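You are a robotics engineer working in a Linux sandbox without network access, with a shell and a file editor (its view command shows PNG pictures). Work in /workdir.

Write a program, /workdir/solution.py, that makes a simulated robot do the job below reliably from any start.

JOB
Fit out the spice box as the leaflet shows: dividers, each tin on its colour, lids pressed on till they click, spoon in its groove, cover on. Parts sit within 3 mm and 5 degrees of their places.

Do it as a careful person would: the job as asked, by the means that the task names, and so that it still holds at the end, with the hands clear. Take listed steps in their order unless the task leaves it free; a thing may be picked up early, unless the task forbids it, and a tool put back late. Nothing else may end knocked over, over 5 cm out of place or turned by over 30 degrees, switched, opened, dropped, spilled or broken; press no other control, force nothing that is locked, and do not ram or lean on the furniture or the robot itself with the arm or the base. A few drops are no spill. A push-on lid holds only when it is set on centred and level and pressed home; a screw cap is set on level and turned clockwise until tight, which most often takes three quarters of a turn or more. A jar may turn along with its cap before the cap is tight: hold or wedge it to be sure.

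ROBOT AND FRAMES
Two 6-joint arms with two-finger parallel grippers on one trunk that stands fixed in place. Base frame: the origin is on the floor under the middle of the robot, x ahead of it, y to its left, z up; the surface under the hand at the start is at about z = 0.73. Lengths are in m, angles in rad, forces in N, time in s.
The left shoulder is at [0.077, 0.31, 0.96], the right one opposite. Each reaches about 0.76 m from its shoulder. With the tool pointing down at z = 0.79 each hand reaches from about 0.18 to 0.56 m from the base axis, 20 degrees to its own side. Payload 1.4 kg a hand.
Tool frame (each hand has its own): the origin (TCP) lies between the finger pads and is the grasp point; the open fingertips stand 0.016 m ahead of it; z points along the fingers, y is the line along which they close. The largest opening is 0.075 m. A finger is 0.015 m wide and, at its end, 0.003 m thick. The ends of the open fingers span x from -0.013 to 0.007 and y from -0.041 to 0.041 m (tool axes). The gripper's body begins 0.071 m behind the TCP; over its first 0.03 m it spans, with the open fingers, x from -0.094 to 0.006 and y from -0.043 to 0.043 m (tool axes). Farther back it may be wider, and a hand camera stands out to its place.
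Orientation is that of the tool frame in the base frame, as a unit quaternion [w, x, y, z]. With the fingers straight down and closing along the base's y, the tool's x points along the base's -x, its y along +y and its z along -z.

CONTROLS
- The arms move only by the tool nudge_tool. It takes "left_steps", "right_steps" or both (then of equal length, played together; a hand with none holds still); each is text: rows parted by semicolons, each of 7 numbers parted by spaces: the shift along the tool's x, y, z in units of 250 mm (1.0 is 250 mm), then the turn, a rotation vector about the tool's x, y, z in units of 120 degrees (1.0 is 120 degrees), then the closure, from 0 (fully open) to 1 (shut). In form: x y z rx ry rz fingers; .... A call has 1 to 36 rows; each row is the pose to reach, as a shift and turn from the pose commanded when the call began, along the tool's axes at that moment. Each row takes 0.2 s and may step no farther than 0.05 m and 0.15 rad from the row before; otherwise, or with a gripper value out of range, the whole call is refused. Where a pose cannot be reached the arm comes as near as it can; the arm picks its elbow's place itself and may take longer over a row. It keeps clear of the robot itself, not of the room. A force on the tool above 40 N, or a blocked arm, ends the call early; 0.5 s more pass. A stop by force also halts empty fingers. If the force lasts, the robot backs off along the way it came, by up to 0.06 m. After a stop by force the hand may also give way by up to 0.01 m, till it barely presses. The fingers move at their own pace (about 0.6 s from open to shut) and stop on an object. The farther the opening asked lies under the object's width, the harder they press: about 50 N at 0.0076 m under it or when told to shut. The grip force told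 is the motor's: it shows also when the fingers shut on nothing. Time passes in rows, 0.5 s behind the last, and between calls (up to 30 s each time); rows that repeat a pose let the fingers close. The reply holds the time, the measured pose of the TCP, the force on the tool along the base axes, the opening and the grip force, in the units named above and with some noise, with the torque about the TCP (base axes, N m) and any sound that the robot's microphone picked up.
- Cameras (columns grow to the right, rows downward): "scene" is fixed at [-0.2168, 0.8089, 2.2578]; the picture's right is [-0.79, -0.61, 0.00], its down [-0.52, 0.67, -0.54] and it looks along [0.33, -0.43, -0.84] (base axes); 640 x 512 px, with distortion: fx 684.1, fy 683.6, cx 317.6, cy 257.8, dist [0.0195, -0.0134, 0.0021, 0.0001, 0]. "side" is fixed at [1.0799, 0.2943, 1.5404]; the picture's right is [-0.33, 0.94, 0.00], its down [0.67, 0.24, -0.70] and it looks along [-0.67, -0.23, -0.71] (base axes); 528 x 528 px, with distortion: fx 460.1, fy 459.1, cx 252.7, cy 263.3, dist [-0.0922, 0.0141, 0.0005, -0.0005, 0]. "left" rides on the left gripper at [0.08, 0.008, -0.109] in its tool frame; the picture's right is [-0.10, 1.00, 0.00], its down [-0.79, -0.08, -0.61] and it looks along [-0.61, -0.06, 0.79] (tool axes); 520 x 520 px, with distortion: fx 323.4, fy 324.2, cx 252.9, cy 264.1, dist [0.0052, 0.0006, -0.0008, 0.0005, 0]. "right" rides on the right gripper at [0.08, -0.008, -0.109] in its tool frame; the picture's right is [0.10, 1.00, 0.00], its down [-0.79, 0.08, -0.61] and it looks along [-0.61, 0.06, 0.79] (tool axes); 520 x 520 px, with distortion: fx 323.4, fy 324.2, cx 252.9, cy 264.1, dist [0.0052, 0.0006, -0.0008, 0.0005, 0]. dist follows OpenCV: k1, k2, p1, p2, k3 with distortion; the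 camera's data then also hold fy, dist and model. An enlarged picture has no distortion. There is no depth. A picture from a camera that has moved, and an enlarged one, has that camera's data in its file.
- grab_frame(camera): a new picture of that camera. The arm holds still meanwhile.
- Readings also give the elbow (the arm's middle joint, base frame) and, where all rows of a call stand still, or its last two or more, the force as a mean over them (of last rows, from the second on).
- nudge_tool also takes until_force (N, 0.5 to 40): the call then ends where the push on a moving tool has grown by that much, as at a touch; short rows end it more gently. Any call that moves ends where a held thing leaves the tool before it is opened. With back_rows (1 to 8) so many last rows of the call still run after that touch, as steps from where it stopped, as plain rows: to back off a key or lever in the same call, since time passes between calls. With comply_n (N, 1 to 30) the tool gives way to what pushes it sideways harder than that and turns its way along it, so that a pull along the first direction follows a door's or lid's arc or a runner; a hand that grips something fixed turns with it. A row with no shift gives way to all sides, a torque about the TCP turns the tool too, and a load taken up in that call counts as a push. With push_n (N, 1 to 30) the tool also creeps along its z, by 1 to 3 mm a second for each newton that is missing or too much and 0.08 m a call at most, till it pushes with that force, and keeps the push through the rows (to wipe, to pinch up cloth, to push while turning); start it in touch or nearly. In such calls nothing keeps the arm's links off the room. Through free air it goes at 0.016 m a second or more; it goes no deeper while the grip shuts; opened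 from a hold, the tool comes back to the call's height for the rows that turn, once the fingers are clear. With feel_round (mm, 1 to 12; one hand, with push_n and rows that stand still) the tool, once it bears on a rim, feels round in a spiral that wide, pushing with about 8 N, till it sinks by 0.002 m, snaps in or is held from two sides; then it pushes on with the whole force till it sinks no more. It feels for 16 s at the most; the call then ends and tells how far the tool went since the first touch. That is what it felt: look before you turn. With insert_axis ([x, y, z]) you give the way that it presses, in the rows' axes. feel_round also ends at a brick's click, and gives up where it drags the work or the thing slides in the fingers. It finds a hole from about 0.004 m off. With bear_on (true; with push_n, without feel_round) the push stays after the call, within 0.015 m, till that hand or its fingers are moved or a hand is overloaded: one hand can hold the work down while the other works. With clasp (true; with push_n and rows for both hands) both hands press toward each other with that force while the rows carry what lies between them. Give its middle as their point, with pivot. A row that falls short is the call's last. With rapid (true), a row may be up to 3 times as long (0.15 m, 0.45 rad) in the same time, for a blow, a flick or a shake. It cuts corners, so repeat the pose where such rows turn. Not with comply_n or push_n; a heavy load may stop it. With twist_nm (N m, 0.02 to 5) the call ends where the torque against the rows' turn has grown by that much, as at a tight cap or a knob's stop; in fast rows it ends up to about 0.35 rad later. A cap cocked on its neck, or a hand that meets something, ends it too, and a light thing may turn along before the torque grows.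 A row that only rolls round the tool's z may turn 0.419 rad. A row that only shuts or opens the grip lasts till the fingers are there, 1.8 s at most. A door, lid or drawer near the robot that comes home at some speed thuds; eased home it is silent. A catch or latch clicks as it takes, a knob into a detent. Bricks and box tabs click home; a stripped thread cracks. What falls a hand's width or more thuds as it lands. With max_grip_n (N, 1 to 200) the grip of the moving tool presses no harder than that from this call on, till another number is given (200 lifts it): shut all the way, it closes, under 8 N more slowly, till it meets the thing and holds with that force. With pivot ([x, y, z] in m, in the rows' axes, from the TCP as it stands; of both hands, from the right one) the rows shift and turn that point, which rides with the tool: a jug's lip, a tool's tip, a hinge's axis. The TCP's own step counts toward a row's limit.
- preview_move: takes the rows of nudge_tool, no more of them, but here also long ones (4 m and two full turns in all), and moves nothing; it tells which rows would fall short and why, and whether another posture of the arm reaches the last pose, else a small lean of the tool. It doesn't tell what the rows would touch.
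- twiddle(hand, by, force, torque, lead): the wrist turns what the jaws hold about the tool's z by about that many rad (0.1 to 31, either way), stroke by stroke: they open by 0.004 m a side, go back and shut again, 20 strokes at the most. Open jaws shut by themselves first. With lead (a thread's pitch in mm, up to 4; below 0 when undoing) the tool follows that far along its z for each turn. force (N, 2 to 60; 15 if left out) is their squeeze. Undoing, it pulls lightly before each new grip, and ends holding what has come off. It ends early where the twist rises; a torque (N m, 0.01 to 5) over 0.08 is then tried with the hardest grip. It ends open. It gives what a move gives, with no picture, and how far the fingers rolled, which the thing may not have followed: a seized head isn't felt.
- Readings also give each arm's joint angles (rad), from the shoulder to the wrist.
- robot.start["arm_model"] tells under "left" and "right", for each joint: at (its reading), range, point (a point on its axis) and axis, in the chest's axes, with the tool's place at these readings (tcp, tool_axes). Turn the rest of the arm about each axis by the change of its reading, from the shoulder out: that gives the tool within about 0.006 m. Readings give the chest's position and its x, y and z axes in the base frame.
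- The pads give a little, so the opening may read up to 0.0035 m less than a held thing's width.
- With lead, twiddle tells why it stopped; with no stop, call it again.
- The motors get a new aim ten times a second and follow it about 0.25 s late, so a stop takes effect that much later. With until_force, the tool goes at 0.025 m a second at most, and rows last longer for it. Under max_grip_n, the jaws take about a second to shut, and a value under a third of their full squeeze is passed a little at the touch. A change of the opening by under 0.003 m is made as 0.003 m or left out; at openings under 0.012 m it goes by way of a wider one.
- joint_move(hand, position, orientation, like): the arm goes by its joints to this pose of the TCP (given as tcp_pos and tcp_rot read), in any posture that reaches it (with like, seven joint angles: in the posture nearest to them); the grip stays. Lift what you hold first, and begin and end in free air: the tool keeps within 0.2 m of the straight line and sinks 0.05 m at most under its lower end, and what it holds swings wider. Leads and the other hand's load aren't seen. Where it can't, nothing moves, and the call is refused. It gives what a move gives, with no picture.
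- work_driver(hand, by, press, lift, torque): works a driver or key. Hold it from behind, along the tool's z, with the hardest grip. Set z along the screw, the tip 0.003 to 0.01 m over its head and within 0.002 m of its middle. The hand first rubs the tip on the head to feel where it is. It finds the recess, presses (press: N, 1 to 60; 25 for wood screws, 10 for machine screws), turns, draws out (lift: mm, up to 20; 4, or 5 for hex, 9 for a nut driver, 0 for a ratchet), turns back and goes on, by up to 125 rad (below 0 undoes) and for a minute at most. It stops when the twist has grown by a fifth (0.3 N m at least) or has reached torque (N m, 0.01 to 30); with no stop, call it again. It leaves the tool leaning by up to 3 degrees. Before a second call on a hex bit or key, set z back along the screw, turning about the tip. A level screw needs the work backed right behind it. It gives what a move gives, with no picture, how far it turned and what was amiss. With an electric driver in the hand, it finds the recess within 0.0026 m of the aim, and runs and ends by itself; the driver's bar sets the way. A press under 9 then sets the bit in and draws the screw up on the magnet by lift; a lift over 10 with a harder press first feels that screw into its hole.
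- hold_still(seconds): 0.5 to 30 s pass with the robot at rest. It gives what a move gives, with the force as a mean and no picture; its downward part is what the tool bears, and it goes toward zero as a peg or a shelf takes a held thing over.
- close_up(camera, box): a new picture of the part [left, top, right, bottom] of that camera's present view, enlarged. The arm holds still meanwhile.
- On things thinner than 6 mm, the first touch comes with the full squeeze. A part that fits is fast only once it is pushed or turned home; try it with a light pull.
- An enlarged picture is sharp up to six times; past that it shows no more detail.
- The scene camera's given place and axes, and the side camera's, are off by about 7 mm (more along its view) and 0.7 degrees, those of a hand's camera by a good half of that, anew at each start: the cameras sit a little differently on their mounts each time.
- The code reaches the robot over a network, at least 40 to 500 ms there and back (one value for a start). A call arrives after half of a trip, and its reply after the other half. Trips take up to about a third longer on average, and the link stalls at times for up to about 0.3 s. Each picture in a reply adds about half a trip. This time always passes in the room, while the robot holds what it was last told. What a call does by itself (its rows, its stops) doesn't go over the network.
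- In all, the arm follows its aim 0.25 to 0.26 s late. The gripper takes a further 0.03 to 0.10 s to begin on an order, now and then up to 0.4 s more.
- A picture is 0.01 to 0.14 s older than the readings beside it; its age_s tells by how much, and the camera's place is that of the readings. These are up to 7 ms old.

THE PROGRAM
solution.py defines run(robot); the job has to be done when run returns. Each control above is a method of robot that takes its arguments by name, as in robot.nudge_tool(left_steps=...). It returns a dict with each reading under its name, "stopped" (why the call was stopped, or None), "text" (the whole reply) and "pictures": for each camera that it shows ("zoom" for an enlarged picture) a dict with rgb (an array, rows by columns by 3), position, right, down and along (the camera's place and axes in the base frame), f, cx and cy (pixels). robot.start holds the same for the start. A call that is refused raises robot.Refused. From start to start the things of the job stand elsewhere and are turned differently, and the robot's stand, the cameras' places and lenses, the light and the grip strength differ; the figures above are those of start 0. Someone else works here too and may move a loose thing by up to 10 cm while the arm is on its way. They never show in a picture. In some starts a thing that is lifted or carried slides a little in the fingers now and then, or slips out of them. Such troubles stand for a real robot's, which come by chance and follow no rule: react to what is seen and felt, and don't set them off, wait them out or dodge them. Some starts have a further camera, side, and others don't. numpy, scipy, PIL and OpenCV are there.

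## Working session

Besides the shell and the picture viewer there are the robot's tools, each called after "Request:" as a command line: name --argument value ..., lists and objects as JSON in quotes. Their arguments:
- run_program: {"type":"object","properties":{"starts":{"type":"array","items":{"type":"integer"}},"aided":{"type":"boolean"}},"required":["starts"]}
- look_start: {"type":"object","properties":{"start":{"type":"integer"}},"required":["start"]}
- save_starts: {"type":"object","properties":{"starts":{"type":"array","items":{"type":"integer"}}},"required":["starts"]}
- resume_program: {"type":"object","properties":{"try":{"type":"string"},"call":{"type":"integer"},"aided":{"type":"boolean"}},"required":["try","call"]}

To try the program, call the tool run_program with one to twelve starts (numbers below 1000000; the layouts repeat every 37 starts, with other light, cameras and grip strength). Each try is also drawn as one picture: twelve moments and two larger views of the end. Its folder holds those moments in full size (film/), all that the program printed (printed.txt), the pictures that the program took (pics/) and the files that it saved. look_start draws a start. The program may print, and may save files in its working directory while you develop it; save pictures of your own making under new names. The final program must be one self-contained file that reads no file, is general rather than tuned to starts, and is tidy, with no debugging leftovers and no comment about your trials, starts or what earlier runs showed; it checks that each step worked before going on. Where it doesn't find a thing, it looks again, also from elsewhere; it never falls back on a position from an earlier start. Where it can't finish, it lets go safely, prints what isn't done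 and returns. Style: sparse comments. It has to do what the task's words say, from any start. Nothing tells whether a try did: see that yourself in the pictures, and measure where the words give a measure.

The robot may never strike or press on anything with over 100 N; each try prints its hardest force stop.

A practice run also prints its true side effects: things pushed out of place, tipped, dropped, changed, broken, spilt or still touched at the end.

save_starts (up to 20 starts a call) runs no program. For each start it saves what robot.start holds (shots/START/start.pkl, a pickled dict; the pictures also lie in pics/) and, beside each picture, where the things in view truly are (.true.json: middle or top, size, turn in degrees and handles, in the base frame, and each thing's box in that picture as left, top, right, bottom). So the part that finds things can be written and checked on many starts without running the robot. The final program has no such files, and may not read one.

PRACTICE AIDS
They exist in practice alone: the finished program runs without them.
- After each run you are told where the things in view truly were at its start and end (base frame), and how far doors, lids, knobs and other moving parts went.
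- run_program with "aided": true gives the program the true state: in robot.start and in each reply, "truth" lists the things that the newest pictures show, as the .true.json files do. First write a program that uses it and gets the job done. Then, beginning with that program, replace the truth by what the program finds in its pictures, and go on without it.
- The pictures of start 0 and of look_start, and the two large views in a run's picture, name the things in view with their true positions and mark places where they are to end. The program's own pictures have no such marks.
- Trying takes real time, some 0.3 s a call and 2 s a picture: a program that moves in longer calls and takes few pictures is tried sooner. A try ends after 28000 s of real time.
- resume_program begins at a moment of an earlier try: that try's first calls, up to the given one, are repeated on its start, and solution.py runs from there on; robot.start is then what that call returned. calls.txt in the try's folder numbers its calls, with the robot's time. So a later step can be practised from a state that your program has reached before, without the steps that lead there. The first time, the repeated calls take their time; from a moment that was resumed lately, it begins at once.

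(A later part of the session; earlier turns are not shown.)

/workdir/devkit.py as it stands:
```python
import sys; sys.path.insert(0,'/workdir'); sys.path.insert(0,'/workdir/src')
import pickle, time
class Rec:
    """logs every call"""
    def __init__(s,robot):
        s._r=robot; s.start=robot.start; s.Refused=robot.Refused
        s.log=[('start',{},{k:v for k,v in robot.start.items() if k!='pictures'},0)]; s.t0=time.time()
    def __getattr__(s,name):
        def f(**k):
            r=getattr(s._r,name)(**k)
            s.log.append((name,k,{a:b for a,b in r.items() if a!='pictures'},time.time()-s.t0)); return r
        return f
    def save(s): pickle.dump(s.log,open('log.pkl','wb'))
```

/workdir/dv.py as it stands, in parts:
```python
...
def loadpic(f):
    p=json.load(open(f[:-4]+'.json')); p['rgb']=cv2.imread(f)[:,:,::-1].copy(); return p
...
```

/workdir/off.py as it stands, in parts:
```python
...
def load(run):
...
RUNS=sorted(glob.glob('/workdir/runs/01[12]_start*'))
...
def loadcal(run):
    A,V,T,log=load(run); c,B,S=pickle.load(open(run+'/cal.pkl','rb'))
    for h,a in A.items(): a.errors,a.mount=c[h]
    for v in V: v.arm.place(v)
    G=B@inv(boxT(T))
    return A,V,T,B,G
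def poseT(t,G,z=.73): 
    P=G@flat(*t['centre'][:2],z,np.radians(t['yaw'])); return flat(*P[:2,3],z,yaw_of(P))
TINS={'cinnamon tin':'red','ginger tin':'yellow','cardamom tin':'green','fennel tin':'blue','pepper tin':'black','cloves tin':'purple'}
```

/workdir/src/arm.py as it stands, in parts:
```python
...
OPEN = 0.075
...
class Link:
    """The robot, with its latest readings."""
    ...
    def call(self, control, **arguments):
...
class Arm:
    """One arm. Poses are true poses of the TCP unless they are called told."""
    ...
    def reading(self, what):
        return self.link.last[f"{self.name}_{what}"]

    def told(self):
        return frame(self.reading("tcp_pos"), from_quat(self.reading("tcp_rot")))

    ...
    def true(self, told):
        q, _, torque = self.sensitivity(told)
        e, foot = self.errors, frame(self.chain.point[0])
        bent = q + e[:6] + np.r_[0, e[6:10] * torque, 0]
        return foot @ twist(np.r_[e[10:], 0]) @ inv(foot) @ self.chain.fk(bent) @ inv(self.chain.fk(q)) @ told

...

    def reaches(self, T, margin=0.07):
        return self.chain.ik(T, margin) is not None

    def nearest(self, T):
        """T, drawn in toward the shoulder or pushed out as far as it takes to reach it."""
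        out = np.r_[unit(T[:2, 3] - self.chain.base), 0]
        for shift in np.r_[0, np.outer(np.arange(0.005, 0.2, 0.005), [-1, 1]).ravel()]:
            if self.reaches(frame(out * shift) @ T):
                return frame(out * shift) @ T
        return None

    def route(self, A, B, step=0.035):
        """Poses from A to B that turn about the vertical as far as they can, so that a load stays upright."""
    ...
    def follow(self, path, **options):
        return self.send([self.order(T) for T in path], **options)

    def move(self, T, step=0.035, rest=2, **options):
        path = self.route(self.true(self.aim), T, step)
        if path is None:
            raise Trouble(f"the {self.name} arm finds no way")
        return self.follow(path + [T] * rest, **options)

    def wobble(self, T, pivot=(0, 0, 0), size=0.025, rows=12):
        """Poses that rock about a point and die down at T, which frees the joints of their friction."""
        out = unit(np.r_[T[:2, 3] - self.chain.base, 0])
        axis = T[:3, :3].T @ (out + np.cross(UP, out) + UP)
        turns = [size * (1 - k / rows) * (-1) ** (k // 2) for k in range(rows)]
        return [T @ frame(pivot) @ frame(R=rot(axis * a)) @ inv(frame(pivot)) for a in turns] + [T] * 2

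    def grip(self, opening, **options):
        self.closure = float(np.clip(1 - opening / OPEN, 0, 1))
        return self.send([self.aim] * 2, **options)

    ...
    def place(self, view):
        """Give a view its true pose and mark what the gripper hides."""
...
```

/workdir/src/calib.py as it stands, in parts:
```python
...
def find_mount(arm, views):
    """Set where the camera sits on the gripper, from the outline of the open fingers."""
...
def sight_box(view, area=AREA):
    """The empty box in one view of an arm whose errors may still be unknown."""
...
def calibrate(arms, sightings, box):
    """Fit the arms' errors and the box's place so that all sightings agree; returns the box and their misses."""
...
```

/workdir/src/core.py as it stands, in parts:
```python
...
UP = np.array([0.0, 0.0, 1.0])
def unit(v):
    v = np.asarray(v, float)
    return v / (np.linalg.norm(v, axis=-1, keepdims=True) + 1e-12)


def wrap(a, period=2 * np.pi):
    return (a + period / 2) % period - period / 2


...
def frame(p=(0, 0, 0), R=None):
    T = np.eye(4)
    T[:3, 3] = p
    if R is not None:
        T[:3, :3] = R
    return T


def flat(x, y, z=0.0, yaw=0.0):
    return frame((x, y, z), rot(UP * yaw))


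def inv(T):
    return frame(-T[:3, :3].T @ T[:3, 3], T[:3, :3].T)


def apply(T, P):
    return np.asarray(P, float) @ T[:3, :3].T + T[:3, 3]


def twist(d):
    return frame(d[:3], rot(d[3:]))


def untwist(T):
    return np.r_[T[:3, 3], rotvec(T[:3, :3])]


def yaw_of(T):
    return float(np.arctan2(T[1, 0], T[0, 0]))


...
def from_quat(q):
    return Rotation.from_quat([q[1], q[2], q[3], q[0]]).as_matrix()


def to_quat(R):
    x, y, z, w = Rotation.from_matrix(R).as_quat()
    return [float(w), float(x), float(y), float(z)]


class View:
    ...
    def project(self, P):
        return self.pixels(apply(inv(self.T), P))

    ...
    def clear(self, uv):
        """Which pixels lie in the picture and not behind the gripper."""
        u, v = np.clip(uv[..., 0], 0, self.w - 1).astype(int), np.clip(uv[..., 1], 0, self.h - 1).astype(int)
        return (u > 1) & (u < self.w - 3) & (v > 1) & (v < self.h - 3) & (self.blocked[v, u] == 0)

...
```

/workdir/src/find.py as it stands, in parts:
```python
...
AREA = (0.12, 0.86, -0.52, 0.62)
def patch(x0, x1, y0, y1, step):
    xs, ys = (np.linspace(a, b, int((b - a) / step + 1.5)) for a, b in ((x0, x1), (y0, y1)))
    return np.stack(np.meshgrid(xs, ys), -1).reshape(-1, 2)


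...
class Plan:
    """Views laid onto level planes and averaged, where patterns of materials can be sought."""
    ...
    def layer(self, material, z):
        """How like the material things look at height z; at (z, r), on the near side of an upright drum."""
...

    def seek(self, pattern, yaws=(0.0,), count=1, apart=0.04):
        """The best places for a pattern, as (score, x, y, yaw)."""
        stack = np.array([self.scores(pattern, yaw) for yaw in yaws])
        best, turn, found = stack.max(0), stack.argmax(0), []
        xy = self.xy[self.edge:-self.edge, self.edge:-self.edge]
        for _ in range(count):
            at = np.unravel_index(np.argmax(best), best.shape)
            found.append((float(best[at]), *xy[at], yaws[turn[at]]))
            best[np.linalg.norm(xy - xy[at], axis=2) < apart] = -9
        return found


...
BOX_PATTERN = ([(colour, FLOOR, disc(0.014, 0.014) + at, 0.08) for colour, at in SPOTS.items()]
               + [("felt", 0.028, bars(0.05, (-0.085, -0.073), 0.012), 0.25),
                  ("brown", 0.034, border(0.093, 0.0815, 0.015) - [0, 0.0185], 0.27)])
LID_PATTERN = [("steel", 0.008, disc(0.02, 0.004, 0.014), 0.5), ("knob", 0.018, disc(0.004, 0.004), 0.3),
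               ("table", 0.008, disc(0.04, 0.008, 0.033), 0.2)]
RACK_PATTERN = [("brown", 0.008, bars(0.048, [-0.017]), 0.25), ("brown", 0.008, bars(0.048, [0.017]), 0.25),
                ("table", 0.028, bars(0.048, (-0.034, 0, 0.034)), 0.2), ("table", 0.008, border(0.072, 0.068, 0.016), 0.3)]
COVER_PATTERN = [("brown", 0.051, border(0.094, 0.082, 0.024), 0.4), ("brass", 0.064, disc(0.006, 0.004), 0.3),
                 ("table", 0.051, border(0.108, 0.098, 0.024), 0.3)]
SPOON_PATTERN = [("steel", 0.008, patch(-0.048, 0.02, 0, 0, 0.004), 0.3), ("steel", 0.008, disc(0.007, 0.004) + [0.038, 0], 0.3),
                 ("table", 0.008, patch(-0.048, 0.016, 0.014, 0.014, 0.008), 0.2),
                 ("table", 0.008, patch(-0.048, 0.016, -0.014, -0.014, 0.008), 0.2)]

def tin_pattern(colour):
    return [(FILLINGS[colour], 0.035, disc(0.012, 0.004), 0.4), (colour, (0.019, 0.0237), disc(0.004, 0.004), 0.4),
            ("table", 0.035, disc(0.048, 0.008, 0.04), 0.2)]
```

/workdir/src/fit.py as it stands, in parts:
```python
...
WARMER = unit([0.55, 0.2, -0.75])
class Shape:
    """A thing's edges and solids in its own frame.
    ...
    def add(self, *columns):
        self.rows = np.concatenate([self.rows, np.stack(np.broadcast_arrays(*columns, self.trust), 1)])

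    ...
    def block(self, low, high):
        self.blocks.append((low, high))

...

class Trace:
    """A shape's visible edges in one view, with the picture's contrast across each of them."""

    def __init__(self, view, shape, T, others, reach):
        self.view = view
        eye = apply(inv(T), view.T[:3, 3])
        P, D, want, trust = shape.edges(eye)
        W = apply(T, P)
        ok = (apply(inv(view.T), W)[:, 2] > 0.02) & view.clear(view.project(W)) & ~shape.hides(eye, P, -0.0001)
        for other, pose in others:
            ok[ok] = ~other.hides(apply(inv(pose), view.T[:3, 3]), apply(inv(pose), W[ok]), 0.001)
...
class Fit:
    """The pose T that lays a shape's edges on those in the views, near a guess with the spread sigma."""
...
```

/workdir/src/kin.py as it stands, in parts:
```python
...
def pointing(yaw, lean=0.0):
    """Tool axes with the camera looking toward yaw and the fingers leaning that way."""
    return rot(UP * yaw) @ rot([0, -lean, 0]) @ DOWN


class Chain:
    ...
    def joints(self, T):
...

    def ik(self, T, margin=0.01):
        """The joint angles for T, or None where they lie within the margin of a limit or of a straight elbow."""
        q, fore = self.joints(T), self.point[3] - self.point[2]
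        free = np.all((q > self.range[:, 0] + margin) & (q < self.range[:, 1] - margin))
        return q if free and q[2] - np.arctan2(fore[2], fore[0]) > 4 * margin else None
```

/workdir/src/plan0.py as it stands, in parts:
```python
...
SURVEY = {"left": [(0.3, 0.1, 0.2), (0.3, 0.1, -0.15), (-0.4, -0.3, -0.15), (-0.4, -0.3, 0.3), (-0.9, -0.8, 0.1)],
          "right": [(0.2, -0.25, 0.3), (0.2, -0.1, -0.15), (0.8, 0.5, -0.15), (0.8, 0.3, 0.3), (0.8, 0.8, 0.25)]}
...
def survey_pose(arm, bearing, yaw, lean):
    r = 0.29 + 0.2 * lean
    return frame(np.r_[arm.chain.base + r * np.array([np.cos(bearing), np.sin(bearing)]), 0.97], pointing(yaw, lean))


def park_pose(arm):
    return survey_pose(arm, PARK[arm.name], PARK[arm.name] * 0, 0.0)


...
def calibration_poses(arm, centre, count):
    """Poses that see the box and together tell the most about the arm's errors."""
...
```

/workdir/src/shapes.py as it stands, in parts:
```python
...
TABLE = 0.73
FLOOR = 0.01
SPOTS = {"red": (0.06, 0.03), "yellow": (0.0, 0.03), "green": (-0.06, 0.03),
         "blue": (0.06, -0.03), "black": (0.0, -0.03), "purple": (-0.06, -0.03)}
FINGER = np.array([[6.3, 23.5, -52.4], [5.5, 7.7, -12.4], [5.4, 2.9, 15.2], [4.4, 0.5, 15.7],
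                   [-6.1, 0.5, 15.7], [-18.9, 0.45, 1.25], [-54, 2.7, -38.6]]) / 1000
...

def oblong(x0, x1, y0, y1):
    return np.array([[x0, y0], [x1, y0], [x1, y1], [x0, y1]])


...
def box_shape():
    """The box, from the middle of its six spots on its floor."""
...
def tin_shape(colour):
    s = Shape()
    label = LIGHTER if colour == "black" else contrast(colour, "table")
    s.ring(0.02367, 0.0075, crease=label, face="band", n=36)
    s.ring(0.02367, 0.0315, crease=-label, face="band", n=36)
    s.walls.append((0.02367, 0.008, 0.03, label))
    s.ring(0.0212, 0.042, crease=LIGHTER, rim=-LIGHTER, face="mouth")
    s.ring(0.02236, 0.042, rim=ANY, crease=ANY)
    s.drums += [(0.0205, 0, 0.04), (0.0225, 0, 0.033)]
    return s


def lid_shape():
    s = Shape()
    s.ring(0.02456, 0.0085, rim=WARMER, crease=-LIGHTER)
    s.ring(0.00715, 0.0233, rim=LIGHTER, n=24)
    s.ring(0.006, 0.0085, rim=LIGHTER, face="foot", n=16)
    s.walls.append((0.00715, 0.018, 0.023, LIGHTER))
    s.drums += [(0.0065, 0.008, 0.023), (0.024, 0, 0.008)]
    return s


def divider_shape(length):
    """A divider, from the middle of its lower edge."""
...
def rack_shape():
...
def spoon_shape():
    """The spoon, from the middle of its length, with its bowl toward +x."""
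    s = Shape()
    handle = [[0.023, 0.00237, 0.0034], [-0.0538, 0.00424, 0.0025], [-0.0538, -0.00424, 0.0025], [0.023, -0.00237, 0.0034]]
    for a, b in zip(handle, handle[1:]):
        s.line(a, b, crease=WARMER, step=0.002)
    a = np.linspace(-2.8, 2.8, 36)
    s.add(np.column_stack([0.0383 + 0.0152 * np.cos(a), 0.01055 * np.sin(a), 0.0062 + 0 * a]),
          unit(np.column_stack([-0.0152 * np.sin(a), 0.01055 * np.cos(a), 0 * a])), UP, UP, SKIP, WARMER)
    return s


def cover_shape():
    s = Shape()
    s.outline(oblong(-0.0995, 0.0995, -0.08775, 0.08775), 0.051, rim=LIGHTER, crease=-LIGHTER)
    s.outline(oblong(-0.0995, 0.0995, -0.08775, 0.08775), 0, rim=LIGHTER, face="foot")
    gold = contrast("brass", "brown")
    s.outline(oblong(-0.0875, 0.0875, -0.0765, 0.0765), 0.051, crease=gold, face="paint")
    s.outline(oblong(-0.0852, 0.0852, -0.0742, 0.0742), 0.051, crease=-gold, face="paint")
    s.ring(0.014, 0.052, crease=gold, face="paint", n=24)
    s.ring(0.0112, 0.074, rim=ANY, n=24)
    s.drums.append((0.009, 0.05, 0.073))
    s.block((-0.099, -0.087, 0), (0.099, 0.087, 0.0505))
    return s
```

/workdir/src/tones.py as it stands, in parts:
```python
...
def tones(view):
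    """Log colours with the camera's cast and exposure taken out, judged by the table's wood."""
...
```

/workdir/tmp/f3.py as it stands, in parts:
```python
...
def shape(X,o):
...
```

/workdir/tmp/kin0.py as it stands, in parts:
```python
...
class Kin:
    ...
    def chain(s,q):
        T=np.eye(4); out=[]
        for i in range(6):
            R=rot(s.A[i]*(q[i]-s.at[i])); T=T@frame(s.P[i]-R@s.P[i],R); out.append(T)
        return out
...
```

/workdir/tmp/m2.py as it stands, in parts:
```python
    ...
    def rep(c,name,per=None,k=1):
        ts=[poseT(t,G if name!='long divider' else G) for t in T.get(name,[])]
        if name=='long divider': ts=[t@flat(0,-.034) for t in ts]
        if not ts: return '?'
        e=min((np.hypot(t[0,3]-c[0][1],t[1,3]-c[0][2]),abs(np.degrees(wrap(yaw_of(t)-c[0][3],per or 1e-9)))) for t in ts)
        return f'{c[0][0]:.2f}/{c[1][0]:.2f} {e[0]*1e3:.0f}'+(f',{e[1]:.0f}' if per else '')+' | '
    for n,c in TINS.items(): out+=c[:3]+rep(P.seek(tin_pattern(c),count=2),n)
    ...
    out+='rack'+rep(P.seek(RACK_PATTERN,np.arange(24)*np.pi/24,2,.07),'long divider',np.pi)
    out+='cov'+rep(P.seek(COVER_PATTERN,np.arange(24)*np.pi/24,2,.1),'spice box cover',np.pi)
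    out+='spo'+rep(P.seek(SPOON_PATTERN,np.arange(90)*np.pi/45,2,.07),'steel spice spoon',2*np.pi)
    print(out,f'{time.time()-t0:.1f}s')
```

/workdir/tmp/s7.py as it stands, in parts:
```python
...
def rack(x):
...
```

View /workdir/tmp/a.jpg

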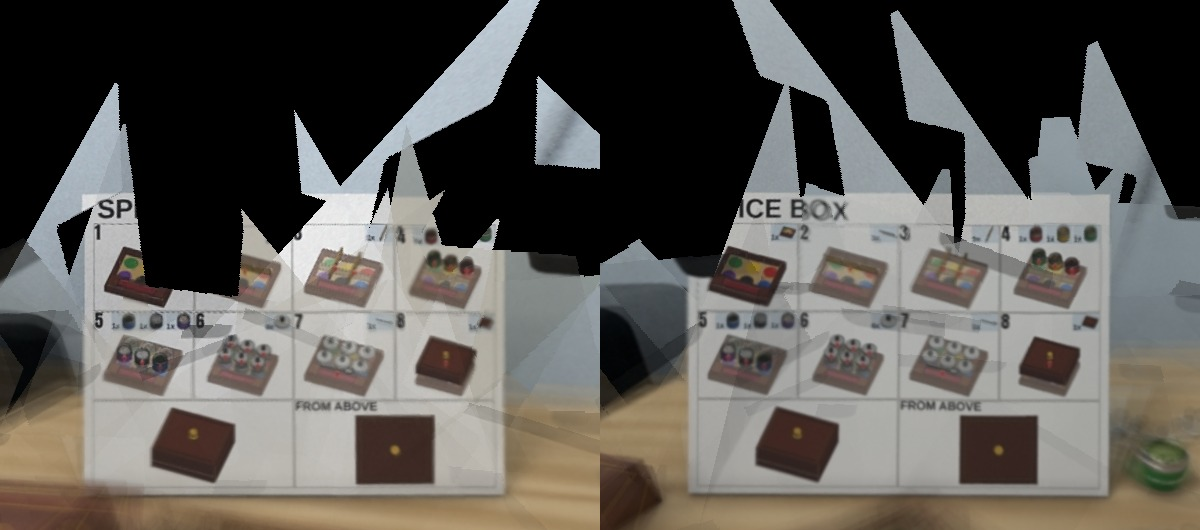

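```bash
cd /workdir && ./py - <<'E'
s=open('src/fit.py').read()
s=s.replace('''

class Trace:''','''
    def distance(self, P):
        """How far each of the points P lies outside the solids."""
        gaps = [np.maximum(low - P, P - high) for low, high in self.blocks]
        gaps += [np.column_stack([np.hypot(P[:, 0], P[:, 1]) - r, np.maximum(z0 - P[:, 2], P[:, 2] - z1)])
                 for r, z0, z1 in self.drums]
        return np.min([np.linalg.norm(np.maximum(g, 0), axis=1) + np.minimum(g.max(1), 0) for g in gaps], 0)


class Trace:''')
open('src/fit.py','w').write(s)
s=open('src/shapes.py').read()
s=s.replace("s.drums += [(0.0205, 0, 0.04), (0.0225, 0, 0.033)]","s.drums += [(0.022, 0, 0.0417), (0.0234, 0, 0.0345)]")
s=s.replace("s.drums += [(0.0065, 0.008, 0.023), (0.024, 0, 0.008)]","s.drums += [(0.0056, 0.008, 0.017), (0.007, 0.017, 0.023), (0.0245, 0, 0.0082)]")
s=s.replace('''SKIP, WARMER)
    return s
''','''SKIP, WARMER)
    s.block((-0.054, -0.004, 0), (0.023, 0.004, 0.002))
    s.block((0.025, -0.009, 0), (0.052, 0.009, 0.003))
    return s
''')
s=s.replace("s.drums.append((0.009, 0.05, 0.073))","s.drums += [(0.007, 0.05, 0.066), (0.011, 0.066, 0.0735)]")
s+='''

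def leaflet_shape():
    """The leaning leaflet and its stand as steps, from the middle of its lower edge."""
    s = Shape()
    for z in np.arange(0, 0.26, 0.02):
        s.block((0.577 * z, -0.215, 0), (0.25, 0.215, z + 0.02))
    return s
'''
s=s.replace('''def oblong(''','''def hand_points(opening):
    """Points on the hand in the tool's frame, and how much room each one wants."""
    z = np.r_[15.7, 13:-12:-3, -16:-71:-9] / 1000
    back = np.interp(-z, -FINGER[4:, 2], FINGER[4:, 0])
    thick = np.interp(-z, -FINGER[2::-1, 2], FINGER[2::-1, 1])
    finger = np.array([[0.0055 + (b - 0.0055) * s, opening / 2 + t * k, h]
                       for h, b, t in zip(z, back, thick) for s in np.linspace(0, 1, 5) for k in (0, 1)])
    body = np.vstack([lattice((-0.094, -0.045, -0.2), (0.006, 0.045, -0.071), 0.022),
                      lattice((0.03, -0.03, -0.15), (0.1, 0.03, -0.1), 0.022)])
    P = np.vstack([finger, finger * [1, -1, 1], body])
    return P, np.clip(-0.1 * P[:, 2], 0, 0.01)


def lattice(low, high, step):
    axes = [np.linspace(a, b, int((b - a) / step + 1.5)) for a, b in zip(low, high)]
    return np.stack(np.meshgrid(*axes), -1).reshape(-1, len(axes))


def oblong(''')
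open('src/shapes.py','w').write(s)
s=open('src/find.py').read()
s=s.replace('''    xs, ys = (np.linspace(a, b, int((b - a) / step + 1.5)) for a, b in ((x0, x1), (y0, y1)))
    return np.stack(np.meshgrid(xs, ys), -1).reshape(-1, 2)
''','''    return lattice((x0, y0), (x1, y1), step)
''')
s=s.replace('''    def seek(self, pattern, yaws=(0.0,), count=1, apart=0.04):
        """The best places for a pattern, as (score, x, y, yaw)."""''','''    def seek(self, pattern, yaws=(0.0,), count=1, apart=0.04, taken=None):
        """The best places for a pattern, as (score, x, y, yaw); taken(xy) tells which are ruled out."""''')
s=s.replace('''        for _ in range(count):
            at =''','''        if taken:
            best[taken(xy.reshape(-1, 2)).reshape(best.shape)] = -9
        for _ in range(count):
            at =''')
s=s.replace('''

def tin_pattern''','''LEAFLET_PATTERN = [("paper", 0.012, patch(0.007, 0.007, -0.2, 0.2, 0.016), 0.3),
                   ("paper", 0.05, np.array([[0.029, y] for y in (-0.195, -0.17, -0.03, 0.025, 0.17, 0.195)]), 0.3),
                   ("table", 0.0, patch(-0.008, -0.008, -0.2, 0.2, 0.016), 0.2),
                   ("table", 0.012, np.array([[x, y] for x in (0, 0.016) for y in (-0.23, 0.23)]), 0.2)]


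def tin_pattern''')
open('src/find.py','w').write(s)
s=open('src/tones.py').read()
s=s.replace('''    "knob":''','''    "paper": (0.01, -0.03, 0.1, 0.07, 0.1, 0.5),
    "knob":''')
open('src/tones.py','w').write(s)
E
cat > src/things.py <<'E'
from find import *  #dev

RESTING = [0.02, 0.02, 0.002, 0.004, 0.004, 0.3]
PLATE = ((-0.3, -0.45, 0.8), (0.15, 0.45, 0.89))


def turns(count, period=2 * np.pi):
    return np.arange(count) * period / count


class Thing:
    """Something on the table, with its pose T once it has been found."""

    def __init__(self, name, shape, pattern=None, radius=0.024, yaws=(0.0,), doubts=(0.0,)):
        self.name, self.shape, self.pattern, self.radius = name, shape, pattern, radius
        self.yaws, self.doubts = yaws, doubts
        self.T, self.home, self.done = None, None, False
        self.riders = []

    def put(self, T):
        self.T = T
        for rider, seat in self.riders:
            rider.put(T @ seat)


class World:
    """The things, where they stand, and the room that they leave."""

    def __init__(self):
        self.box = Thing("box", box_shape(), BOX_PATTERN, 0.1, turns(60))
        self.rack = Thing("rack", rack_shape(), RACK_PATTERN, 0.055, turns(24, np.pi), turns(2))
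        self.cover = Thing("cover", cover_shape(), COVER_PATTERN, 0.1, turns(24, np.pi), turns(2, np.pi))
        self.spoon = Thing("spoon", spoon_shape(), SPOON_PATTERN, 0.005, turns(90), turns(2))
        self.leaflet = Thing("leaflet", leaflet_shape(), LEAFLET_PATTERN, 0.2, np.linspace(-0.6, 0.6, 31))
        self.dividers = [Thing("long divider", divider_shape(0.18)), Thing("first short divider", divider_shape(0.12)),
                         Thing("second short divider", divider_shape(0.12))]
        self.tins = {colour: Thing(f"{colour} tin", tin_shape(colour), tin_pattern(colour)) for colour in SPOTS}
        self.lids = [Thing("lid", lid_shape(), LID_PATTERN) for _ in SPOTS]
        self.rack.riders = [(d, flat(0, y, 0.006)) for d, y in zip(self.dividers, (0.034, 0, -0.034))]
        self.things = [self.box, self.leaflet, self.cover, self.rack, *self.dividers, self.spoon,
                       *self.tins.values(), *self.lids]
        self.wall = AREA[2]

    def others(self, *these):
        return [t for t in self.things if t.T is not None and t not in these]

    def around(self, thing, T):
        """Shapes and poses of what may hide a thing at T."""
        return [(t.shape, t.T) for t in self.others(thing, self.leaflet, *(r for r, _ in thing.riders))
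                if np.linalg.norm(t.T[:2, 3] - T[:2, 3]) < t.radius + thing.radius + 0.1]

    def distance(self, P, things):
        gap = np.full(len(P), 1.0)
        for t in things:
            near = np.linalg.norm(P[:, :2] - t.T[:2, 3], axis=1) < 1.5 * t.radius + 0.09
            if near.any():
                gap[near] = np.minimum(gap[near], t.shape.distance(apply(inv(t.T), P[near])))
        return gap

    def clearance(self, P, room, *ignored):
        """The least gap between points, less the room that each wants, and anything around."""
        plate = np.maximum(PLATE[0] - P, P - PLATE[1]).max(1)
        fixed = np.minimum(np.minimum(P[:, 1] - self.wall - 0.01, plate), P[:, 2] - TABLE + 0.003)
        return float(np.min(np.minimum(fixed, self.distance(P, self.others(*ignored))) - room))

    def outline(self, thing):
        """A thing's shape together with the shapes of those that ride on it."""
        s = Shape()
        s.walls, s.drums, s.blocks, s.rows = thing.shape.walls, thing.shape.drums, list(thing.shape.blocks), thing.shape.rows
        for rider, seat in thing.riders if thing is self.rack else ():
            s.rows = np.concatenate([s.rows, rider.shape.rows[::2] + np.outer(np.arange(7) == 0, seat[:3, 3])])
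            s.blocks += [np.add(b, seat[:3, 3]) for b in rider.shape.blocks]
        return s

    def best_views(self, thing, T, views, count):
        def worth(view):
            P = apply(T, thing.shape.rows[::4, 0])
            seen = view.clear(view.project(P)) & (apply(inv(view.T), P)[:, 2] > 0.03)
            return seen.mean() ** 2 * unit(view.T[:3, 3] - T[:3, 3])[2] / np.linalg.norm(view.T[:3, 3] - T[:3, 3])
        return [v for v in sorted(views, key=worth, reverse=True)[:count] if worth(v) > 0.05]

    def fit(self, thing, T, view, within=0.012, turn=0.08):
        """Fit a thing that stands on the table to one view."""
        sigma = np.array(RESTING)
        if len(thing.yaws) == 1:
            sigma[5], turn = 0.001, 0
        if thing is self.spoon:
            sigma[2:5] = 0.005, 0.1, 0.15
        return Fit([view], self.outline(thing), T, sigma, self.around(thing, T), [within, within, 0, 0, 0, turn])

    def locate(self, thing, plan, count=3):
        """Find a thing in the plan's views; returns how sure that is, from 0 to 1."""
        solid = [t for t in self.others(thing, self.spoon, *self.dividers) if not t.done]

        def taken(xy):
            P = np.column_stack([xy, np.full(len(xy), TABLE + 0.005)])
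            return (self.distance(P, solid) < 0.5 * min(thing.radius, 0.04)) | (xy[:, 1] < self.wall)

        sure, places = 0.0, plan.seek(thing.pattern, thing.yaws, count, taken=taken)
        for score, x, y, yaw in places:
            for doubt in thing.doubts if score > max(0.42, 0.8 * places[0][0]) else ():
                T = flat(x, y, TABLE + FLOOR * (thing is self.box), yaw + doubt)
                fits = [self.fit(thing, T, view, 0.018, 0.12) for view in self.best_views(thing, T, plan.views, 2)]
                fits = [f for f in fits if f.count > 12]
                if fits and score * np.mean([f.support for f in fits]) > sure:
                    sure, best = score * np.mean([f.support for f in fits]), max(fits, key=lambda f: f.support * f.count ** 0.5)
        if sure:
            thing.put(best.T)
        return sure

    def find_room(self, views):
        """Find the leaflet, and the wall where the table ends on the right."""
        plan = Plan(views, (*AREA[:1], 0.95, -0.7, 0.6), 0.008, 0.25)
        _, x, y, yaw = plan.seek(LEAFLET_PATTERN, self.leaflet.yaws)[0]
        self.leaflet.put(flat(x, y, TABLE, yaw))
        rows = (plan.xy[:, 0, 0] > 0.3) & (plan.xy[:, 0, 0] < 0.7)
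        wood = np.percentile(plan.layer("table", 0.0)[rows], 70, axis=0) > 0.5
        self.wall = plan.xy[0, np.argmax(wood), 1]
E
cat > tmp/m5.py <<'E'
from off import *
from things import *
import time
np.set_printoptions(precision=2)
for run in RUNS:
    A,V,T,B,G=loadcal(run); t0=time.time()
    vs=[v for v in V if v.n==0 or v.opening<.01]+[v for v in V if v.n and v.opening>.07][::3]
    W=World(); W.box.put(B); W.find_room(vs); P=Plan(vs); out=run[-2:]+f' wall{W.wall:.2f} leaf {W.leaflet.T[0,3]:.2f},{W.leaflet.T[1,3]:.2f},{np.degrees(yaw_of(W.leaflet.T)):.0f} '
    def rep(th,name,per=None):
        global out
        s=W.locate(th,P)
        ts=[poseT(t,G) for t in T.get(name,[])]
        if name=='long divider': ts=[t@flat(0,-.034) for t in ts]
        if not ts or not s: out+=f'?{s:.2f}|'; return
        e=min((np.hypot(*(t[:2,3]-th.T[:2,3])),abs(np.degrees(wrap(yaw_of(t)-yaw_of(th.T),per or 1e-9)))) for t in ts)
        out+=f'{th.name[:3]}{s*100:.0f}:'+(f'{e[0]*1e3:.0f}' if e[0]<.03 or th.name!='lid' else '-')+(f',{e[1]:.0f}' if per else '')+' '
    rep(W.cover,'spice box cover',np.pi); rep(W.rack,'long divider',2*np.pi)
    for n in sorted(TINS,key=lambda n:n=='pepper tin'): rep(W.tins[TINS[n]],n)
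    for l in W.lids: rep(l,'tin lid')
    rep(W.spoon,'steel spice spoon',2*np.pi)
    print(out,f'{time.time()-t0:.1f}s')
E
./py tmp/m5.py
```

```text
11 wall-0.48 leaf 0.70,0.10,-2 cov36:5,1 rac61:1,0 red58:1 yel60:1 gre59:1 blu47:4 pur53:1 bla52:1 lid82:- lid79:2 lid77:1 lid75:- lid64:3 lid61:2 spo81:6,1  8.8s
31 wall-0.43 leaf 0.54,0.13,-2 cov64:2,0 rac20:304,8 red48:2 yel42:1 gre53:4 blu59:2 pur58:3 bla50:3 lid91:- lid91:2 lid91:- lid85:3 lid82:1 lid80:2 spo87:1,0  7.8s
t0 wall-0.44 leaf 0.67,0.13,5 cov59:2,0 rac60:1,0 red59:3 yel37:3 gre48:2 blu59:1 pur48:3 bla46:3 lid89:2 lid86:1 lid82:- lid81:- lid80:4 lid75:0 spo80:1,0  9.4s
t1 wall-0.48 leaf 0.59,0.11,-7 cov58:4,1 rac52:1,0 red54:1 yel59:1 gre53:1 blu50:1 pur51:1 bla26:5 lid87:2 lid85:1 lid84:1 lid84:3 lid80:- lid76:- spo90:4,2  9.1s
12 wall-0.43 leaf 0.54,0.13,0 cov52:4,1 rac53:3,0 red46:2 yel59:1 gre50:2 blu44:4 pur42:3 bla50:3 lid89:4 lid89:4 lid88:- lid84:4 lid79:- lid78:1 spo74:1,1  10.1s
13 wall-0.43 leaf 0.66,0.22,-7 cov51:3,0 rac58:2,0 red58:3 yel53:1 gre68:4 blu62:0 pur57:2 bla46:1 lid86:3 lid86:- lid84:3 lid80:- lid74:5 lid71:3 spo70:5,0  8.1s
18 wall-0.48 leaf 0.74,0.17,-5 cov38:4,0 rac60:1,0 red42:1 yel58:0 gre59:0 blu65:1 pur60:4 bla53:0 lid88:2 lid86:2 lid83:- lid81:2 lid79:- lid78:2 spo82:2,0  7.6s
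20 wall-0.44 leaf 0.69,0.14,0 cov42:4,1 rac53:1,0 red53:2 yel57:1 gre55:1 blu65:2 pur54:3 bla46:1 lid86:- lid87:3 lid86:3 lid84:3 lid76:5 lid76:- spo55:2,1  9.0s
21 wall-0.43 leaf 0.54,0.14,0 cov50:1,0 rac46:1,0 red54:1 yel52:2 gre60:1 blu55:0 pur58:3 bla47:1 lid91:3 lid88:1 lid86:- lid84:1 lid80:2 lid73:- spo72:3,1  8.4s
23 wall-0.48 leaf 0.71,0.03,-2 cov51:5,0 rac55:2,0 red50:0 yel59:2 gre51:0 blu65:0 pur66:0 bla56:0 lid81:- lid81:2 lid78:1 lid76:2 lid68:- lid63:1 spo90:2,1  8.4s
t3 wall-0.48 leaf 0.66,0.10,-9 cov43:3,0 rac60:2,0 red59:1 yel50:0 gre55:2 blu65:1 pur50:1 bla43:1 lid87:1 lid84:0 lid81:0 lid80:1 lid79:- lid68:- spo81:3,0  8.2s
t8 wall-0.48 leaf 0.68,0.08,0 cov52:0,1 rac55:1,0 red68:3 yel49:5 gre50:5 blu51:9 pur59:4 bla42:3 lid84:4 lid83:1 lid84:- lid82:- lid81:4 lid80:3 spo77:5,2  8.8s
```

```bash
cd /workdir && ./py - <<'E'
s=open('src/kin.py').read()
a=s.index('    def ik(self')
s=s[:a]+'''    def slack(self, q):
        """How far the joints are from a limit, or the elbow from being straight."""
        fore = self.point[3] - self.point[2]
        return min(*(q - self.range[:, 0]), *(self.range[:, 1] - q), (q[2] - np.arctan2(fore[2], fore[0])) / 4)
'''
open('src/kin.py','w').write(s)
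s=open('src/arm.py').read()
s=s.replace('''    def reaches(self, T, margin=0.07):
        return self.chain.ik(T, margin) is not None
''','''    def slack(self, T):
        foot = frame(self.chain.point[0])
        q = self.chain.joints(foot @ inv(foot @ twist(np.r_[self.errors[10:], 0])) @ T)
        return min(self.chain.slack(q - self.errors[:6]), self.chain.slack(q) + 0.05)

    def reaches(self, T, margin=0.06):
        return self.slack(T) > margin
''')
s=s.replace('''    def grip(self''','''    def settle(self, T, tolerance=0.0007, tries=3, **rocking):
        """Come to rest at T; the aim is taken from where the tool rests, which makes up for its sag."""
        for _ in range(tries):
            self.follow(self.wobble(T, **rocking))
            self.aim = self.told()
            miss = untwist(inv(T) @ self.pose())
            if np.linalg.norm(miss[:3]) < tolerance and np.linalg.norm(miss[3:]) < 10 * tolerance:
                break

    def grip(self''')
open('src/arm.py','w').write(s)
E
cat > src/grasps.py <<'E'
from arm import *  #dev
from things import *  #dev

SAFE = TABLE + 0.17


def raised(T, height):
    return frame(UP * height) @ T


class Grasp:
    """The tool's pose in a thing's frame, the openings before and in the grip, and what speaks against it."""

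    def __init__(self, point, yaw, lean, pinch, wide, width, cost):
        R = pointing(yaw, lean)
        self.T = frame(point - R @ [0, 0, pinch], R)
        self.lean, self.wide, self.width, self.cost = lean, wide, width, cost


def divider_grasps(half):
    best = 0.072 - half
    return [Grasp([x, 0, 0.019], 0, lean, 0.009, 0.019, 0.005, 8 * lean ** 2 + 25 * abs(x - best))
            for x in best + np.arange(-0.05, 0.021, 0.005) if abs(x) < 0.7 * half
            for lean in np.radians(np.arange(-20, 36, 5))]


def strain(world, arm, T, opening, *ignored):
    """What speaks against holding the tool at T; infinite where it is out of reach or meets something."""
    slack = min(arm.slack(T), arm.slack(raised(T, 0.035)) + 0.02)
    if slack < 0.05:
        return np.inf
    P, room = hand_points(opening)
    gap = world.clearance(apply(T, P), room, *ignored)
    if gap < 0.001:
        return np.inf
    return 40 * max(0.2 - slack, 0) ** 2 + 100 * max(0.005 - gap, 0) + 0.05 * arm.chain.joints(T)[5] ** 2


def easiest(world, arm, poses, grasp, opening, *ignored):
    """Of a thing's equivalent poses, the one that this grasp suits best, after its strain."""
    costs = [strain(world, arm, T @ grasp.T, opening, *ignored) for T in poses]
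    return min(costs), poses[int(np.argmin(costs))]
E
cat > src/job.py <<'E'
from calib import *  #dev
from grasps import *  #dev
from plan0 import *  #dev


class Job:
    def __init__(self, robot):
        self.link = Link(robot)
        self.arms = [Arm(self.link, name) for name in ("left", "right")]
        self.world = World()

    def survey(self):
        world, views, sightings = self.world, [], []

        def look(arm):
            view = arm.look()
            views.append(view)
            fit = sight_box(view)
            if fit:
                sightings.append((view, inv(view.T) @ fit.T, fit.info))
            return view

        def adjust():
            view, seen, _ = max(sightings, key=lambda s: s[2][2, 2])
            T = view.T @ seen
            world.box.put(calibrate(self.arms, sightings, flat(*T[:2, 3], TABLE + FLOOR, yaw_of(T)))[0])
            for view in views:
                view.arm.place(view)

        for arm in self.arms:
            find_mount(arm, [look(arm)])
            arm.closure = 1.0
            for pose in SURVEY[arm.name]:
                arm.move(survey_pose(arm, *pose), rest=3)
                look(arm)
            adjust()
            arm.closure, own = 0.0, []
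            for T in calibration_poses(arm, world.box.T[:3, 3], 4):
                arm.move(T, rest=3)
                own.append(look(arm))
            find_mount(arm, own)
            arm.move(park_pose(arm))
        adjust()
        world.find_room(views)
        plan = Plan(views)
        for thing in [world.cover, world.rack, *sorted(world.tins.values(), key=lambda t: "black" in t.name),
                      *world.lids, world.spoon]:
            thing.sure = world.locate(thing, plan)

    def travel(self, arm, T):
        """To T by way of the safe height."""
        start = arm.true(arm.aim)
        stops = [start]
        if np.linalg.norm(T[:2, 3] - start[:2, 3]) > 0.02 or np.linalg.norm(untwist(inv(start) @ T)[3:]) > 0.3:
            stops += [arm.nearest(raised(P, SAFE - P[2, 3])) for P in (start, T) if P[2, 3] < SAFE]
        path = []
        for A, B in zip(stops, stops[1:] + [T]):
            path += arm.route(A, B)
        return arm.follow(path + [T] * 2)
E
cat >> devkit.py <<'E'
import os, numpy as np
def checkpoint(job,name):
    """pickle the job with the number of calls made so far"""
    R=job.link.robot; job.link.robot=None; last=job.link.last; job.link.last={k:v for k,v in last.items() if k not in('pictures','truth')}
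    pickle.dump(job,open(f'{name}.pkl','wb')); job.link.robot=R; job.link.last=last
    print('checkpoint',name,'call',len(R.log)-1+getattr(R,'base',0))
def restore(robot,path,base=0):
    job=pickle.load(open(path,'rb')); job.link.robot=Rec(robot); job.link.robot.base=base; return job
def mm(d): return ' '.join(f'{v:.1f}' for v in np.r_[np.asarray(d[:3])*1e3,np.degrees(d[3:])])
E
cat > solution.py <<'E'
import sys; sys.path.insert(0,'/workdir')
from devkit import *
from job import *
np.set_printoptions(precision=1,suppress=True,linewidth=170)
def run(robot):
    R=Rec(robot); J=Job(R); W=J.world
    try:
        J.survey(); print([f'{t.name[:3]}{t.sure*100:.0f}' for t in W.things if hasattr(t,'sure')])
        checkpoint(J,'survey')
        a=J.arms[0]; d=W.dividers[0]; goal=W.box.T
        opts=[]
        for g in sorted(divider_grasps(.09),key=lambda g:g.cost)[:60]:
            c1,P=easiest(W,a,[d.T@flat(0,0,0,y) for y in turns(2)],g,g.wide,d)
            c2,Q=easiest(W,a,[goal@flat(0,0,0,y) for y in turns(2)],g,.012,d)
            opts.append((g.cost+c1+c2,g,P,Q))
        c,g,P,Q=min(opts,key=lambda o:o[0]); print('grasp',round(c,2),g.lean,g.T[:3,3]*1e3)
        a.closure=1-g.wide/OPEN
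        J.travel(a,raised(P@g.T,.04)); a.settle(raised(P@g.T,.04),tries=1)
        v=a.look(); f=W.fit(W.rack,W.rack.T,v); print('rack',f.support,f.count,mm(untwist(inv(W.rack.T)@f.T)))
        flip=inv(d.T)@P; W.rack.put(f.T)
        f=Fit([v],d.shape,d.T,[.002,.001,.0005,.01,.002,.005],W.around(d,d.T),reach=(.002,.001)); print('div',f.support,f.count,mm(untwist(inv(d.T)@f.T)))
        P=flat(*f.T[:3,3],yaw_of(f.T))@flat(0,0,0,yaw_of(flip)); T=P@g.T
        a.move(T,step=.01,rest=0); a.settle(T); print('at grasp',mm(untwist(inv(T)@a.pose())))
        a.look()
        a.grip(0); print('opening',a.reading('opening'),a.reading('grip_force'),mm(untwist(inv(T)@a.pose())))
        held=inv(a.pose())@P
        a.move(raised(T,.04),step=.006); v=a.look()
        Q1=raised(Q@g.T,.028+.008)
        J.travel(a,raised(Q1,.02)); a.move(Q1,step=.005,rest=0); a.settle(Q1); a.look(); a.look([130,0,390,260])
        J.g,J.Q,J.held=g,Q,held
        checkpoint(J,'above')
    finally:
        R.save()
E
```

```text
(no output)
```

Request:
run_program --starts '[0,3]' --aided true

```text
start 0: the program crashed; ended at 75 s after 40 calls; force stops 0; side effects: none; picture: runs/013_start0/film.png
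truly, at the start (base frame, m): spice box middle [0.515, 0.132, 0.749], turned -97.0 degrees; long divider middle [0.387, 0.411, 0.749], turned -75.0 degrees; short divider middle [0.355, 0.402, 0.749], turned -75.0 degrees; short divider middle [0.322, 0.393, 0.749], turned -75.0 degrees; cardamom tin middle [0.441, -0.033, 0.751], turned -157.0 degrees; ginger tin middle [0.277, -0.081, 0.751], turned -19.0 degrees; cinnamon tin middle [0.477, -0.176, 0.751], turned -102.0 degrees; cloves tin middle [0.352, -0.193, 0.751], turned 137.0 degrees; pepper tin middle [0.421, -0.284, 0.751], turned -115.0 degrees; fennel tin middle [0.362, -0.037, 0.751], turned 23.0 degrees; steel spice spoon middle [0.339, 0.245, 0.733], turned 124.0 degrees; spice box cover middle [0.528, 0.37, 0.768], turned -88.0 degrees; tin lid middle [0.555, -0.028, 0.742], turned 154.0 degrees; tin lid middle [0.39, -0.114, 0.742], turned -167.0 degrees; tin lid middle [0.335, -0.327, 0.742], turned -169.0 degrees; tin lid middle [0.687, -0.237, 0.742], turned -78.0 degrees
truly, at the end (base frame, m): spice box middle [0.515, 0.132, 0.749], turned -97.0 degrees; long divider middle [0.387, 0.411, 0.749], turned -75.0 degrees; short divider middle [0.355, 0.402, 0.749], turned -75.0 degrees; short divider middle [0.322, 0.393, 0.749], turned -75.0 degrees; cardamom tin middle [0.441, -0.033, 0.751], turned -157.0 degrees; ginger tin middle [0.277, -0.081, 0.751], turned -19.0 degrees; cinnamon tin middle [0.477, -0.176, 0.751], turned -102.0 degrees; cloves tin middle [0.352, -0.193, 0.751], turned 137.0 degrees; pepper tin middle [0.421, -0.284, 0.751], turned -115.0 degrees; fennel tin middle [0.362, -0.037, 0.751], turned 23.0 degrees; steel spice spoon middle [0.339, 0.245, 0.733], turned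 124.0 degrees; spice box cover middle [0.528, 0.37, 0.768], turned -88.0 degrees; tin lid middle [0.555, -0.028, 0.742], turned 154.0 degrees; tin lid middle [0.39, -0.114, 0.742], turned -167.0 degrees; tin lid middle [0.335, -0.327, 0.742], turned -169.0 degrees; tin lid middle [0.687, -0.237, 0.742], turned -78.0 degrees
['cov61', 'rac61', 'spo75', 'red56', 'yel38', 'gre60', 'blu59', 'bla48', 'pur49', 'lid89', 'lid83', 'lid83', 'lid81', 'lid81', 'lid73']
Traceback (most recent call last):
  File "solution.py", line 9, in run
    checkpoint(J,'survey')
    ~~~~~~~~~~^^^^^^^^^^^^
  File "/workdir/devkit.py", line 19, in checkpoint
    print('checkpoint',name,'call',len(R.log)-1+getattr(R,'base',0))
                                   ~~~~~~~~~~~~^~~~~~~~~~~~~~~~~~~~
TypeError: unsupported operand type(s) for +: 'int' and 'function'

start 3: the program crashed; ended at 66 s after 40 calls; force stops 0; side effects: none; picture: runs/013_start3/film.png
truly, at the start (base frame, m): spice box middle [0.477, 0.09, 0.749], turned -90.0 degrees; long divider middle [0.389, 0.352, 0.749], turned -81.0 degrees; short divider middle [0.356, 0.347, 0.749], turned -81.0 degrees; short divider middle [0.322, 0.342, 0.749], turned -81.0 degrees; cardamom tin middle [0.448, -0.384, 0.751], turned -5.0 degrees; ginger tin middle [0.326, -0.01, 0.751], turned -125.0 degrees; cinnamon tin middle [0.435, -0.19, 0.751], turned 177.0 degrees; cloves tin middle [0.312, -0.254, 0.751], turned -123.0 degrees; pepper tin middle [0.381, -0.107, 0.751], turned -37.0 degrees; fennel tin middle [0.463, -0.259, 0.751], turned 92.0 degrees; steel spice spoon middle [0.486, -0.057, 0.733], turned 163.0 degrees; spice box cover middle [0.551, 0.431, 0.768], turned -178.0 degrees; tin lid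 middle [0.338, -0.38, 0.742], turned -9.0 degrees; tin lid middle [0.54, -0.2, 0.742], turned -116.0 degrees; tin lid middle [0.532, -0.352, 0.742], turned -12.0 degrees; tin lid middle [0.599, -0.091, 0.742], turned -86.0 degrees
truly, at the end (base frame, m): spice box middle [0.477, 0.09, 0.749], turned -90.0 degrees; long divider middle [0.389, 0.352, 0.749], turned -81.0 degrees; short divider middle [0.356, 0.347, 0.749], turned -81.0 degrees; short divider middle [0.322, 0.342, 0.749], turned -81.0 degrees; cardamom tin middle [0.448, -0.384, 0.751], turned -5.0 degrees; ginger tin middle [0.326, -0.01, 0.751], turned -125.0 degrees; cinnamon tin middle [0.435, -0.19, 0.751], turned 177.0 degrees; cloves tin middle [0.312, -0.254, 0.751], turned -123.0 degrees; pepper tin middle [0.381, -0.107, 0.751], turned -37.0 degrees; fennel tin middle [0.463, -0.259, 0.751], turned 92.0 degrees; steel spice spoon middle [0.486, -0.057, 0.733], turned 163.0 degrees; spice box cover middle [0.551, 0.431, 0.768], turned -178.0 degrees; tin lid middle [0.338, -0.38, 0.742], turned -9.0 degrees; tin lid middle [0.54, -0.2, 0.742], turned -116.0 degrees; tin lid middle [0.532, -0.352, 0.742], turned -12.0 degrees; tin lid middle [0.599, -0.091, 0.742], turned -86.0 degrees
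['cov40', 'rac60', 'spo83', 'red51', 'yel56', 'gre54', 'blu65', 'bla46', 'pur51', 'lid87', 'lid80', 'lid78', 'lid78', 'lid76', 'lid69']
Traceback (most recent call last):
  File "solution.py", line 9, in run
    checkpoint(J,'survey')
    ~~~~~~~~~~^^^^^^^^^^^^
  File "/workdir/devkit.py", line 19, in checkpoint
    print('checkpoint',name,'call',len(R.log)-1+getattr(R,'base',0))
                                   ~~~~~~~~~~~~^~~~~~~~~~~~~~~~~~~~
TypeError: unsupported operand type(s) for +: 'int' and 'function'
```

```bash
cd /workdir && ./py - <<'E'
s=open('devkit.py').read()
s=s[:s.index('import os, numpy')]+'''import os, glob, traceback, numpy as np
np.set_printoptions(precision=1,suppress=True,linewidth=170)
def key(r): return '%.3f_%.4f_%.4f'%(r['left_tcp_pos'][0],r['left_tcp_pos'][1],r['right_tcp_pos'][0])
def checkpoint(job,name):
    """pickle the job with the number of calls made so far"""
    R=job.link.robot
    if R.log[-1][0] in('grab_frame','close_up'): job.link.call('hold_still',seconds=.5)
    job.link.robot=None; last=job.link.last; job.link.last={k:v for k,v in last.items() if k not in('pictures','truth')}
    n=len(R.log)-1+R.base; os.makedirs('/workdir/ck',exist_ok=True)
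    pickle.dump((job,n,name),open(f'/workdir/ck/{key(last)}.pkl','wb')); job.link.robot=R; job.link.last=last
    print(f'[{name}@{n}]',end=' ')
def restore(R):
    f=f'/workdir/ck/{key(R.start)}.pkl'
    if 'arm_model' in R.start and R.start['t']==0: return None
    job,R.base,name=pickle.load(open(f,'rb')); job.link.robot=R; job.stage=name; return job
def mm(d): return ' '.join(f'{v:.1f}' for v in np.r_[np.asarray(d[:3])*1e3,np.degrees(d[3:])])
def harness(f):
    def run(robot):
        R=Rec(robot)
        try: f(R)
        except Exception: print('\\n'.join(traceback.format_exc().splitlines()[-7:]))
        finally: R.save()
    return run
'''
s=s.replace("s._r=robot;","s._r=robot; s.base=0;")
open('devkit.py','w').write(s)
from devkit import *
from job import *
os.makedirs('ck',exist_ok=True)
for r in('013_start0','013_start3'):
    J=pickle.load(open(f'runs/{r}/survey.pkl','rb')); pickle.dump((J,40,'survey'),open(f'ck/{key(J.link.last)}.pkl','wb'))
s=open('solution.py').read()
s=s.replace('''def run(robot):
    R=Rec(robot); J=Job(R); W=J.world
    try:
        J.survey(); print([f'{t.name[:3]}{t.sure*100:.0f}' for t in W.things if hasattr(t,'sure')])
        checkpoint(J,'survey')
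''','''@harness
def run(R):
        J=restore(R)
        if J is None: J=Job(R); J.survey(); checkpoint(J,'survey')
        W=J.world
''').replace('''    finally:
        R.save()
''','')
open('solution.py','w').write(s)
E
tail -3 runs/013_start0/calls.txt | cut -c1-200
cat > dry.py <<'E'
"""dry run of solution.py from a checkpoint, with a perfect arm and stale pictures: finds plain bugs"""
import sys; sys.path.insert(0,'/workdir')
from devkit import *; from dv import loadpic; from job import *
import runpy
def dry(ck,pic):
    J=pickle.load(open(ck,'rb'))[0]; P=loadpic(pic)
    class Fake:
        Refused=KeyboardInterrupt; start=dict(J.link.last); last=dict(J.link.last)
        def nudge_tool(s,**k):
            s.last=dict(s.last,stopped=None,text='')
            for h in('left','right'):
                if h+'_steps' in k:
                    r=np.array(k[h+'_steps'].split(';')[-1].split(),float); T=frame(s.last[h+'_tcp_pos'],from_quat(s.last[h+'_tcp_rot']))@twist(r[:6]*ROW)
                    s.last.update({h+'_tcp_pos':list(T[:3,3]),h+'_tcp_rot':to_quat(T[:3,:3]),h+'_opening':max(.075*(1-r[6]),.004)})
            return s.last
        def hold_still(s,**k): return s.last
        def grab_frame(s,camera,**k):
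            T=frame(s.last[camera+'_tcp_pos'],from_quat(s.last[camera+'_tcp_rot']))@MOUNT[camera]
            p=dict(P,position=T[:3,3],right=T[:3,0],down=T[:3,1],along=T[:3,2]); return {'pictures':{camera:p,'zoom':p}}
        close_up=grab_frame
    import devkit; devkit.checkpoint=lambda *a:None
    os.chdir('/tmp'); runpy.run_path('/workdir/solution.py')['run'](Fake())
dry(sys.argv[1] if len(sys.argv)>1 else sorted(glob.glob('/workdir/ck/*.pkl'),key=os.path.getmtime)[0],'/workdir/runs/012_start0/pics/018_left.png')
E
time ./py dry.py
```

```text
38 71.0 s nudge_tool
39 71.3 s grab_frame
40 75.2 s nudge_tool
grasp 0.2 0.0 [-18.   0.  28.]
rack 0.28486646884273 96 -1.2 -7.7 -0.2 0.0 0.0 0.1
div 0.34108527131782945 44 -0.1 0.0 0.0 -0.0 0.0 -0.0
at grasp -0.0 0.0 0.0 -0.0 -0.0 -0.0
opening 0.004 0.1 -0.0 0.0 0.0 -0.0 -0.0 -0.0
real	0m1.914s
user	0m2.045s
sys	0m0.050s
```

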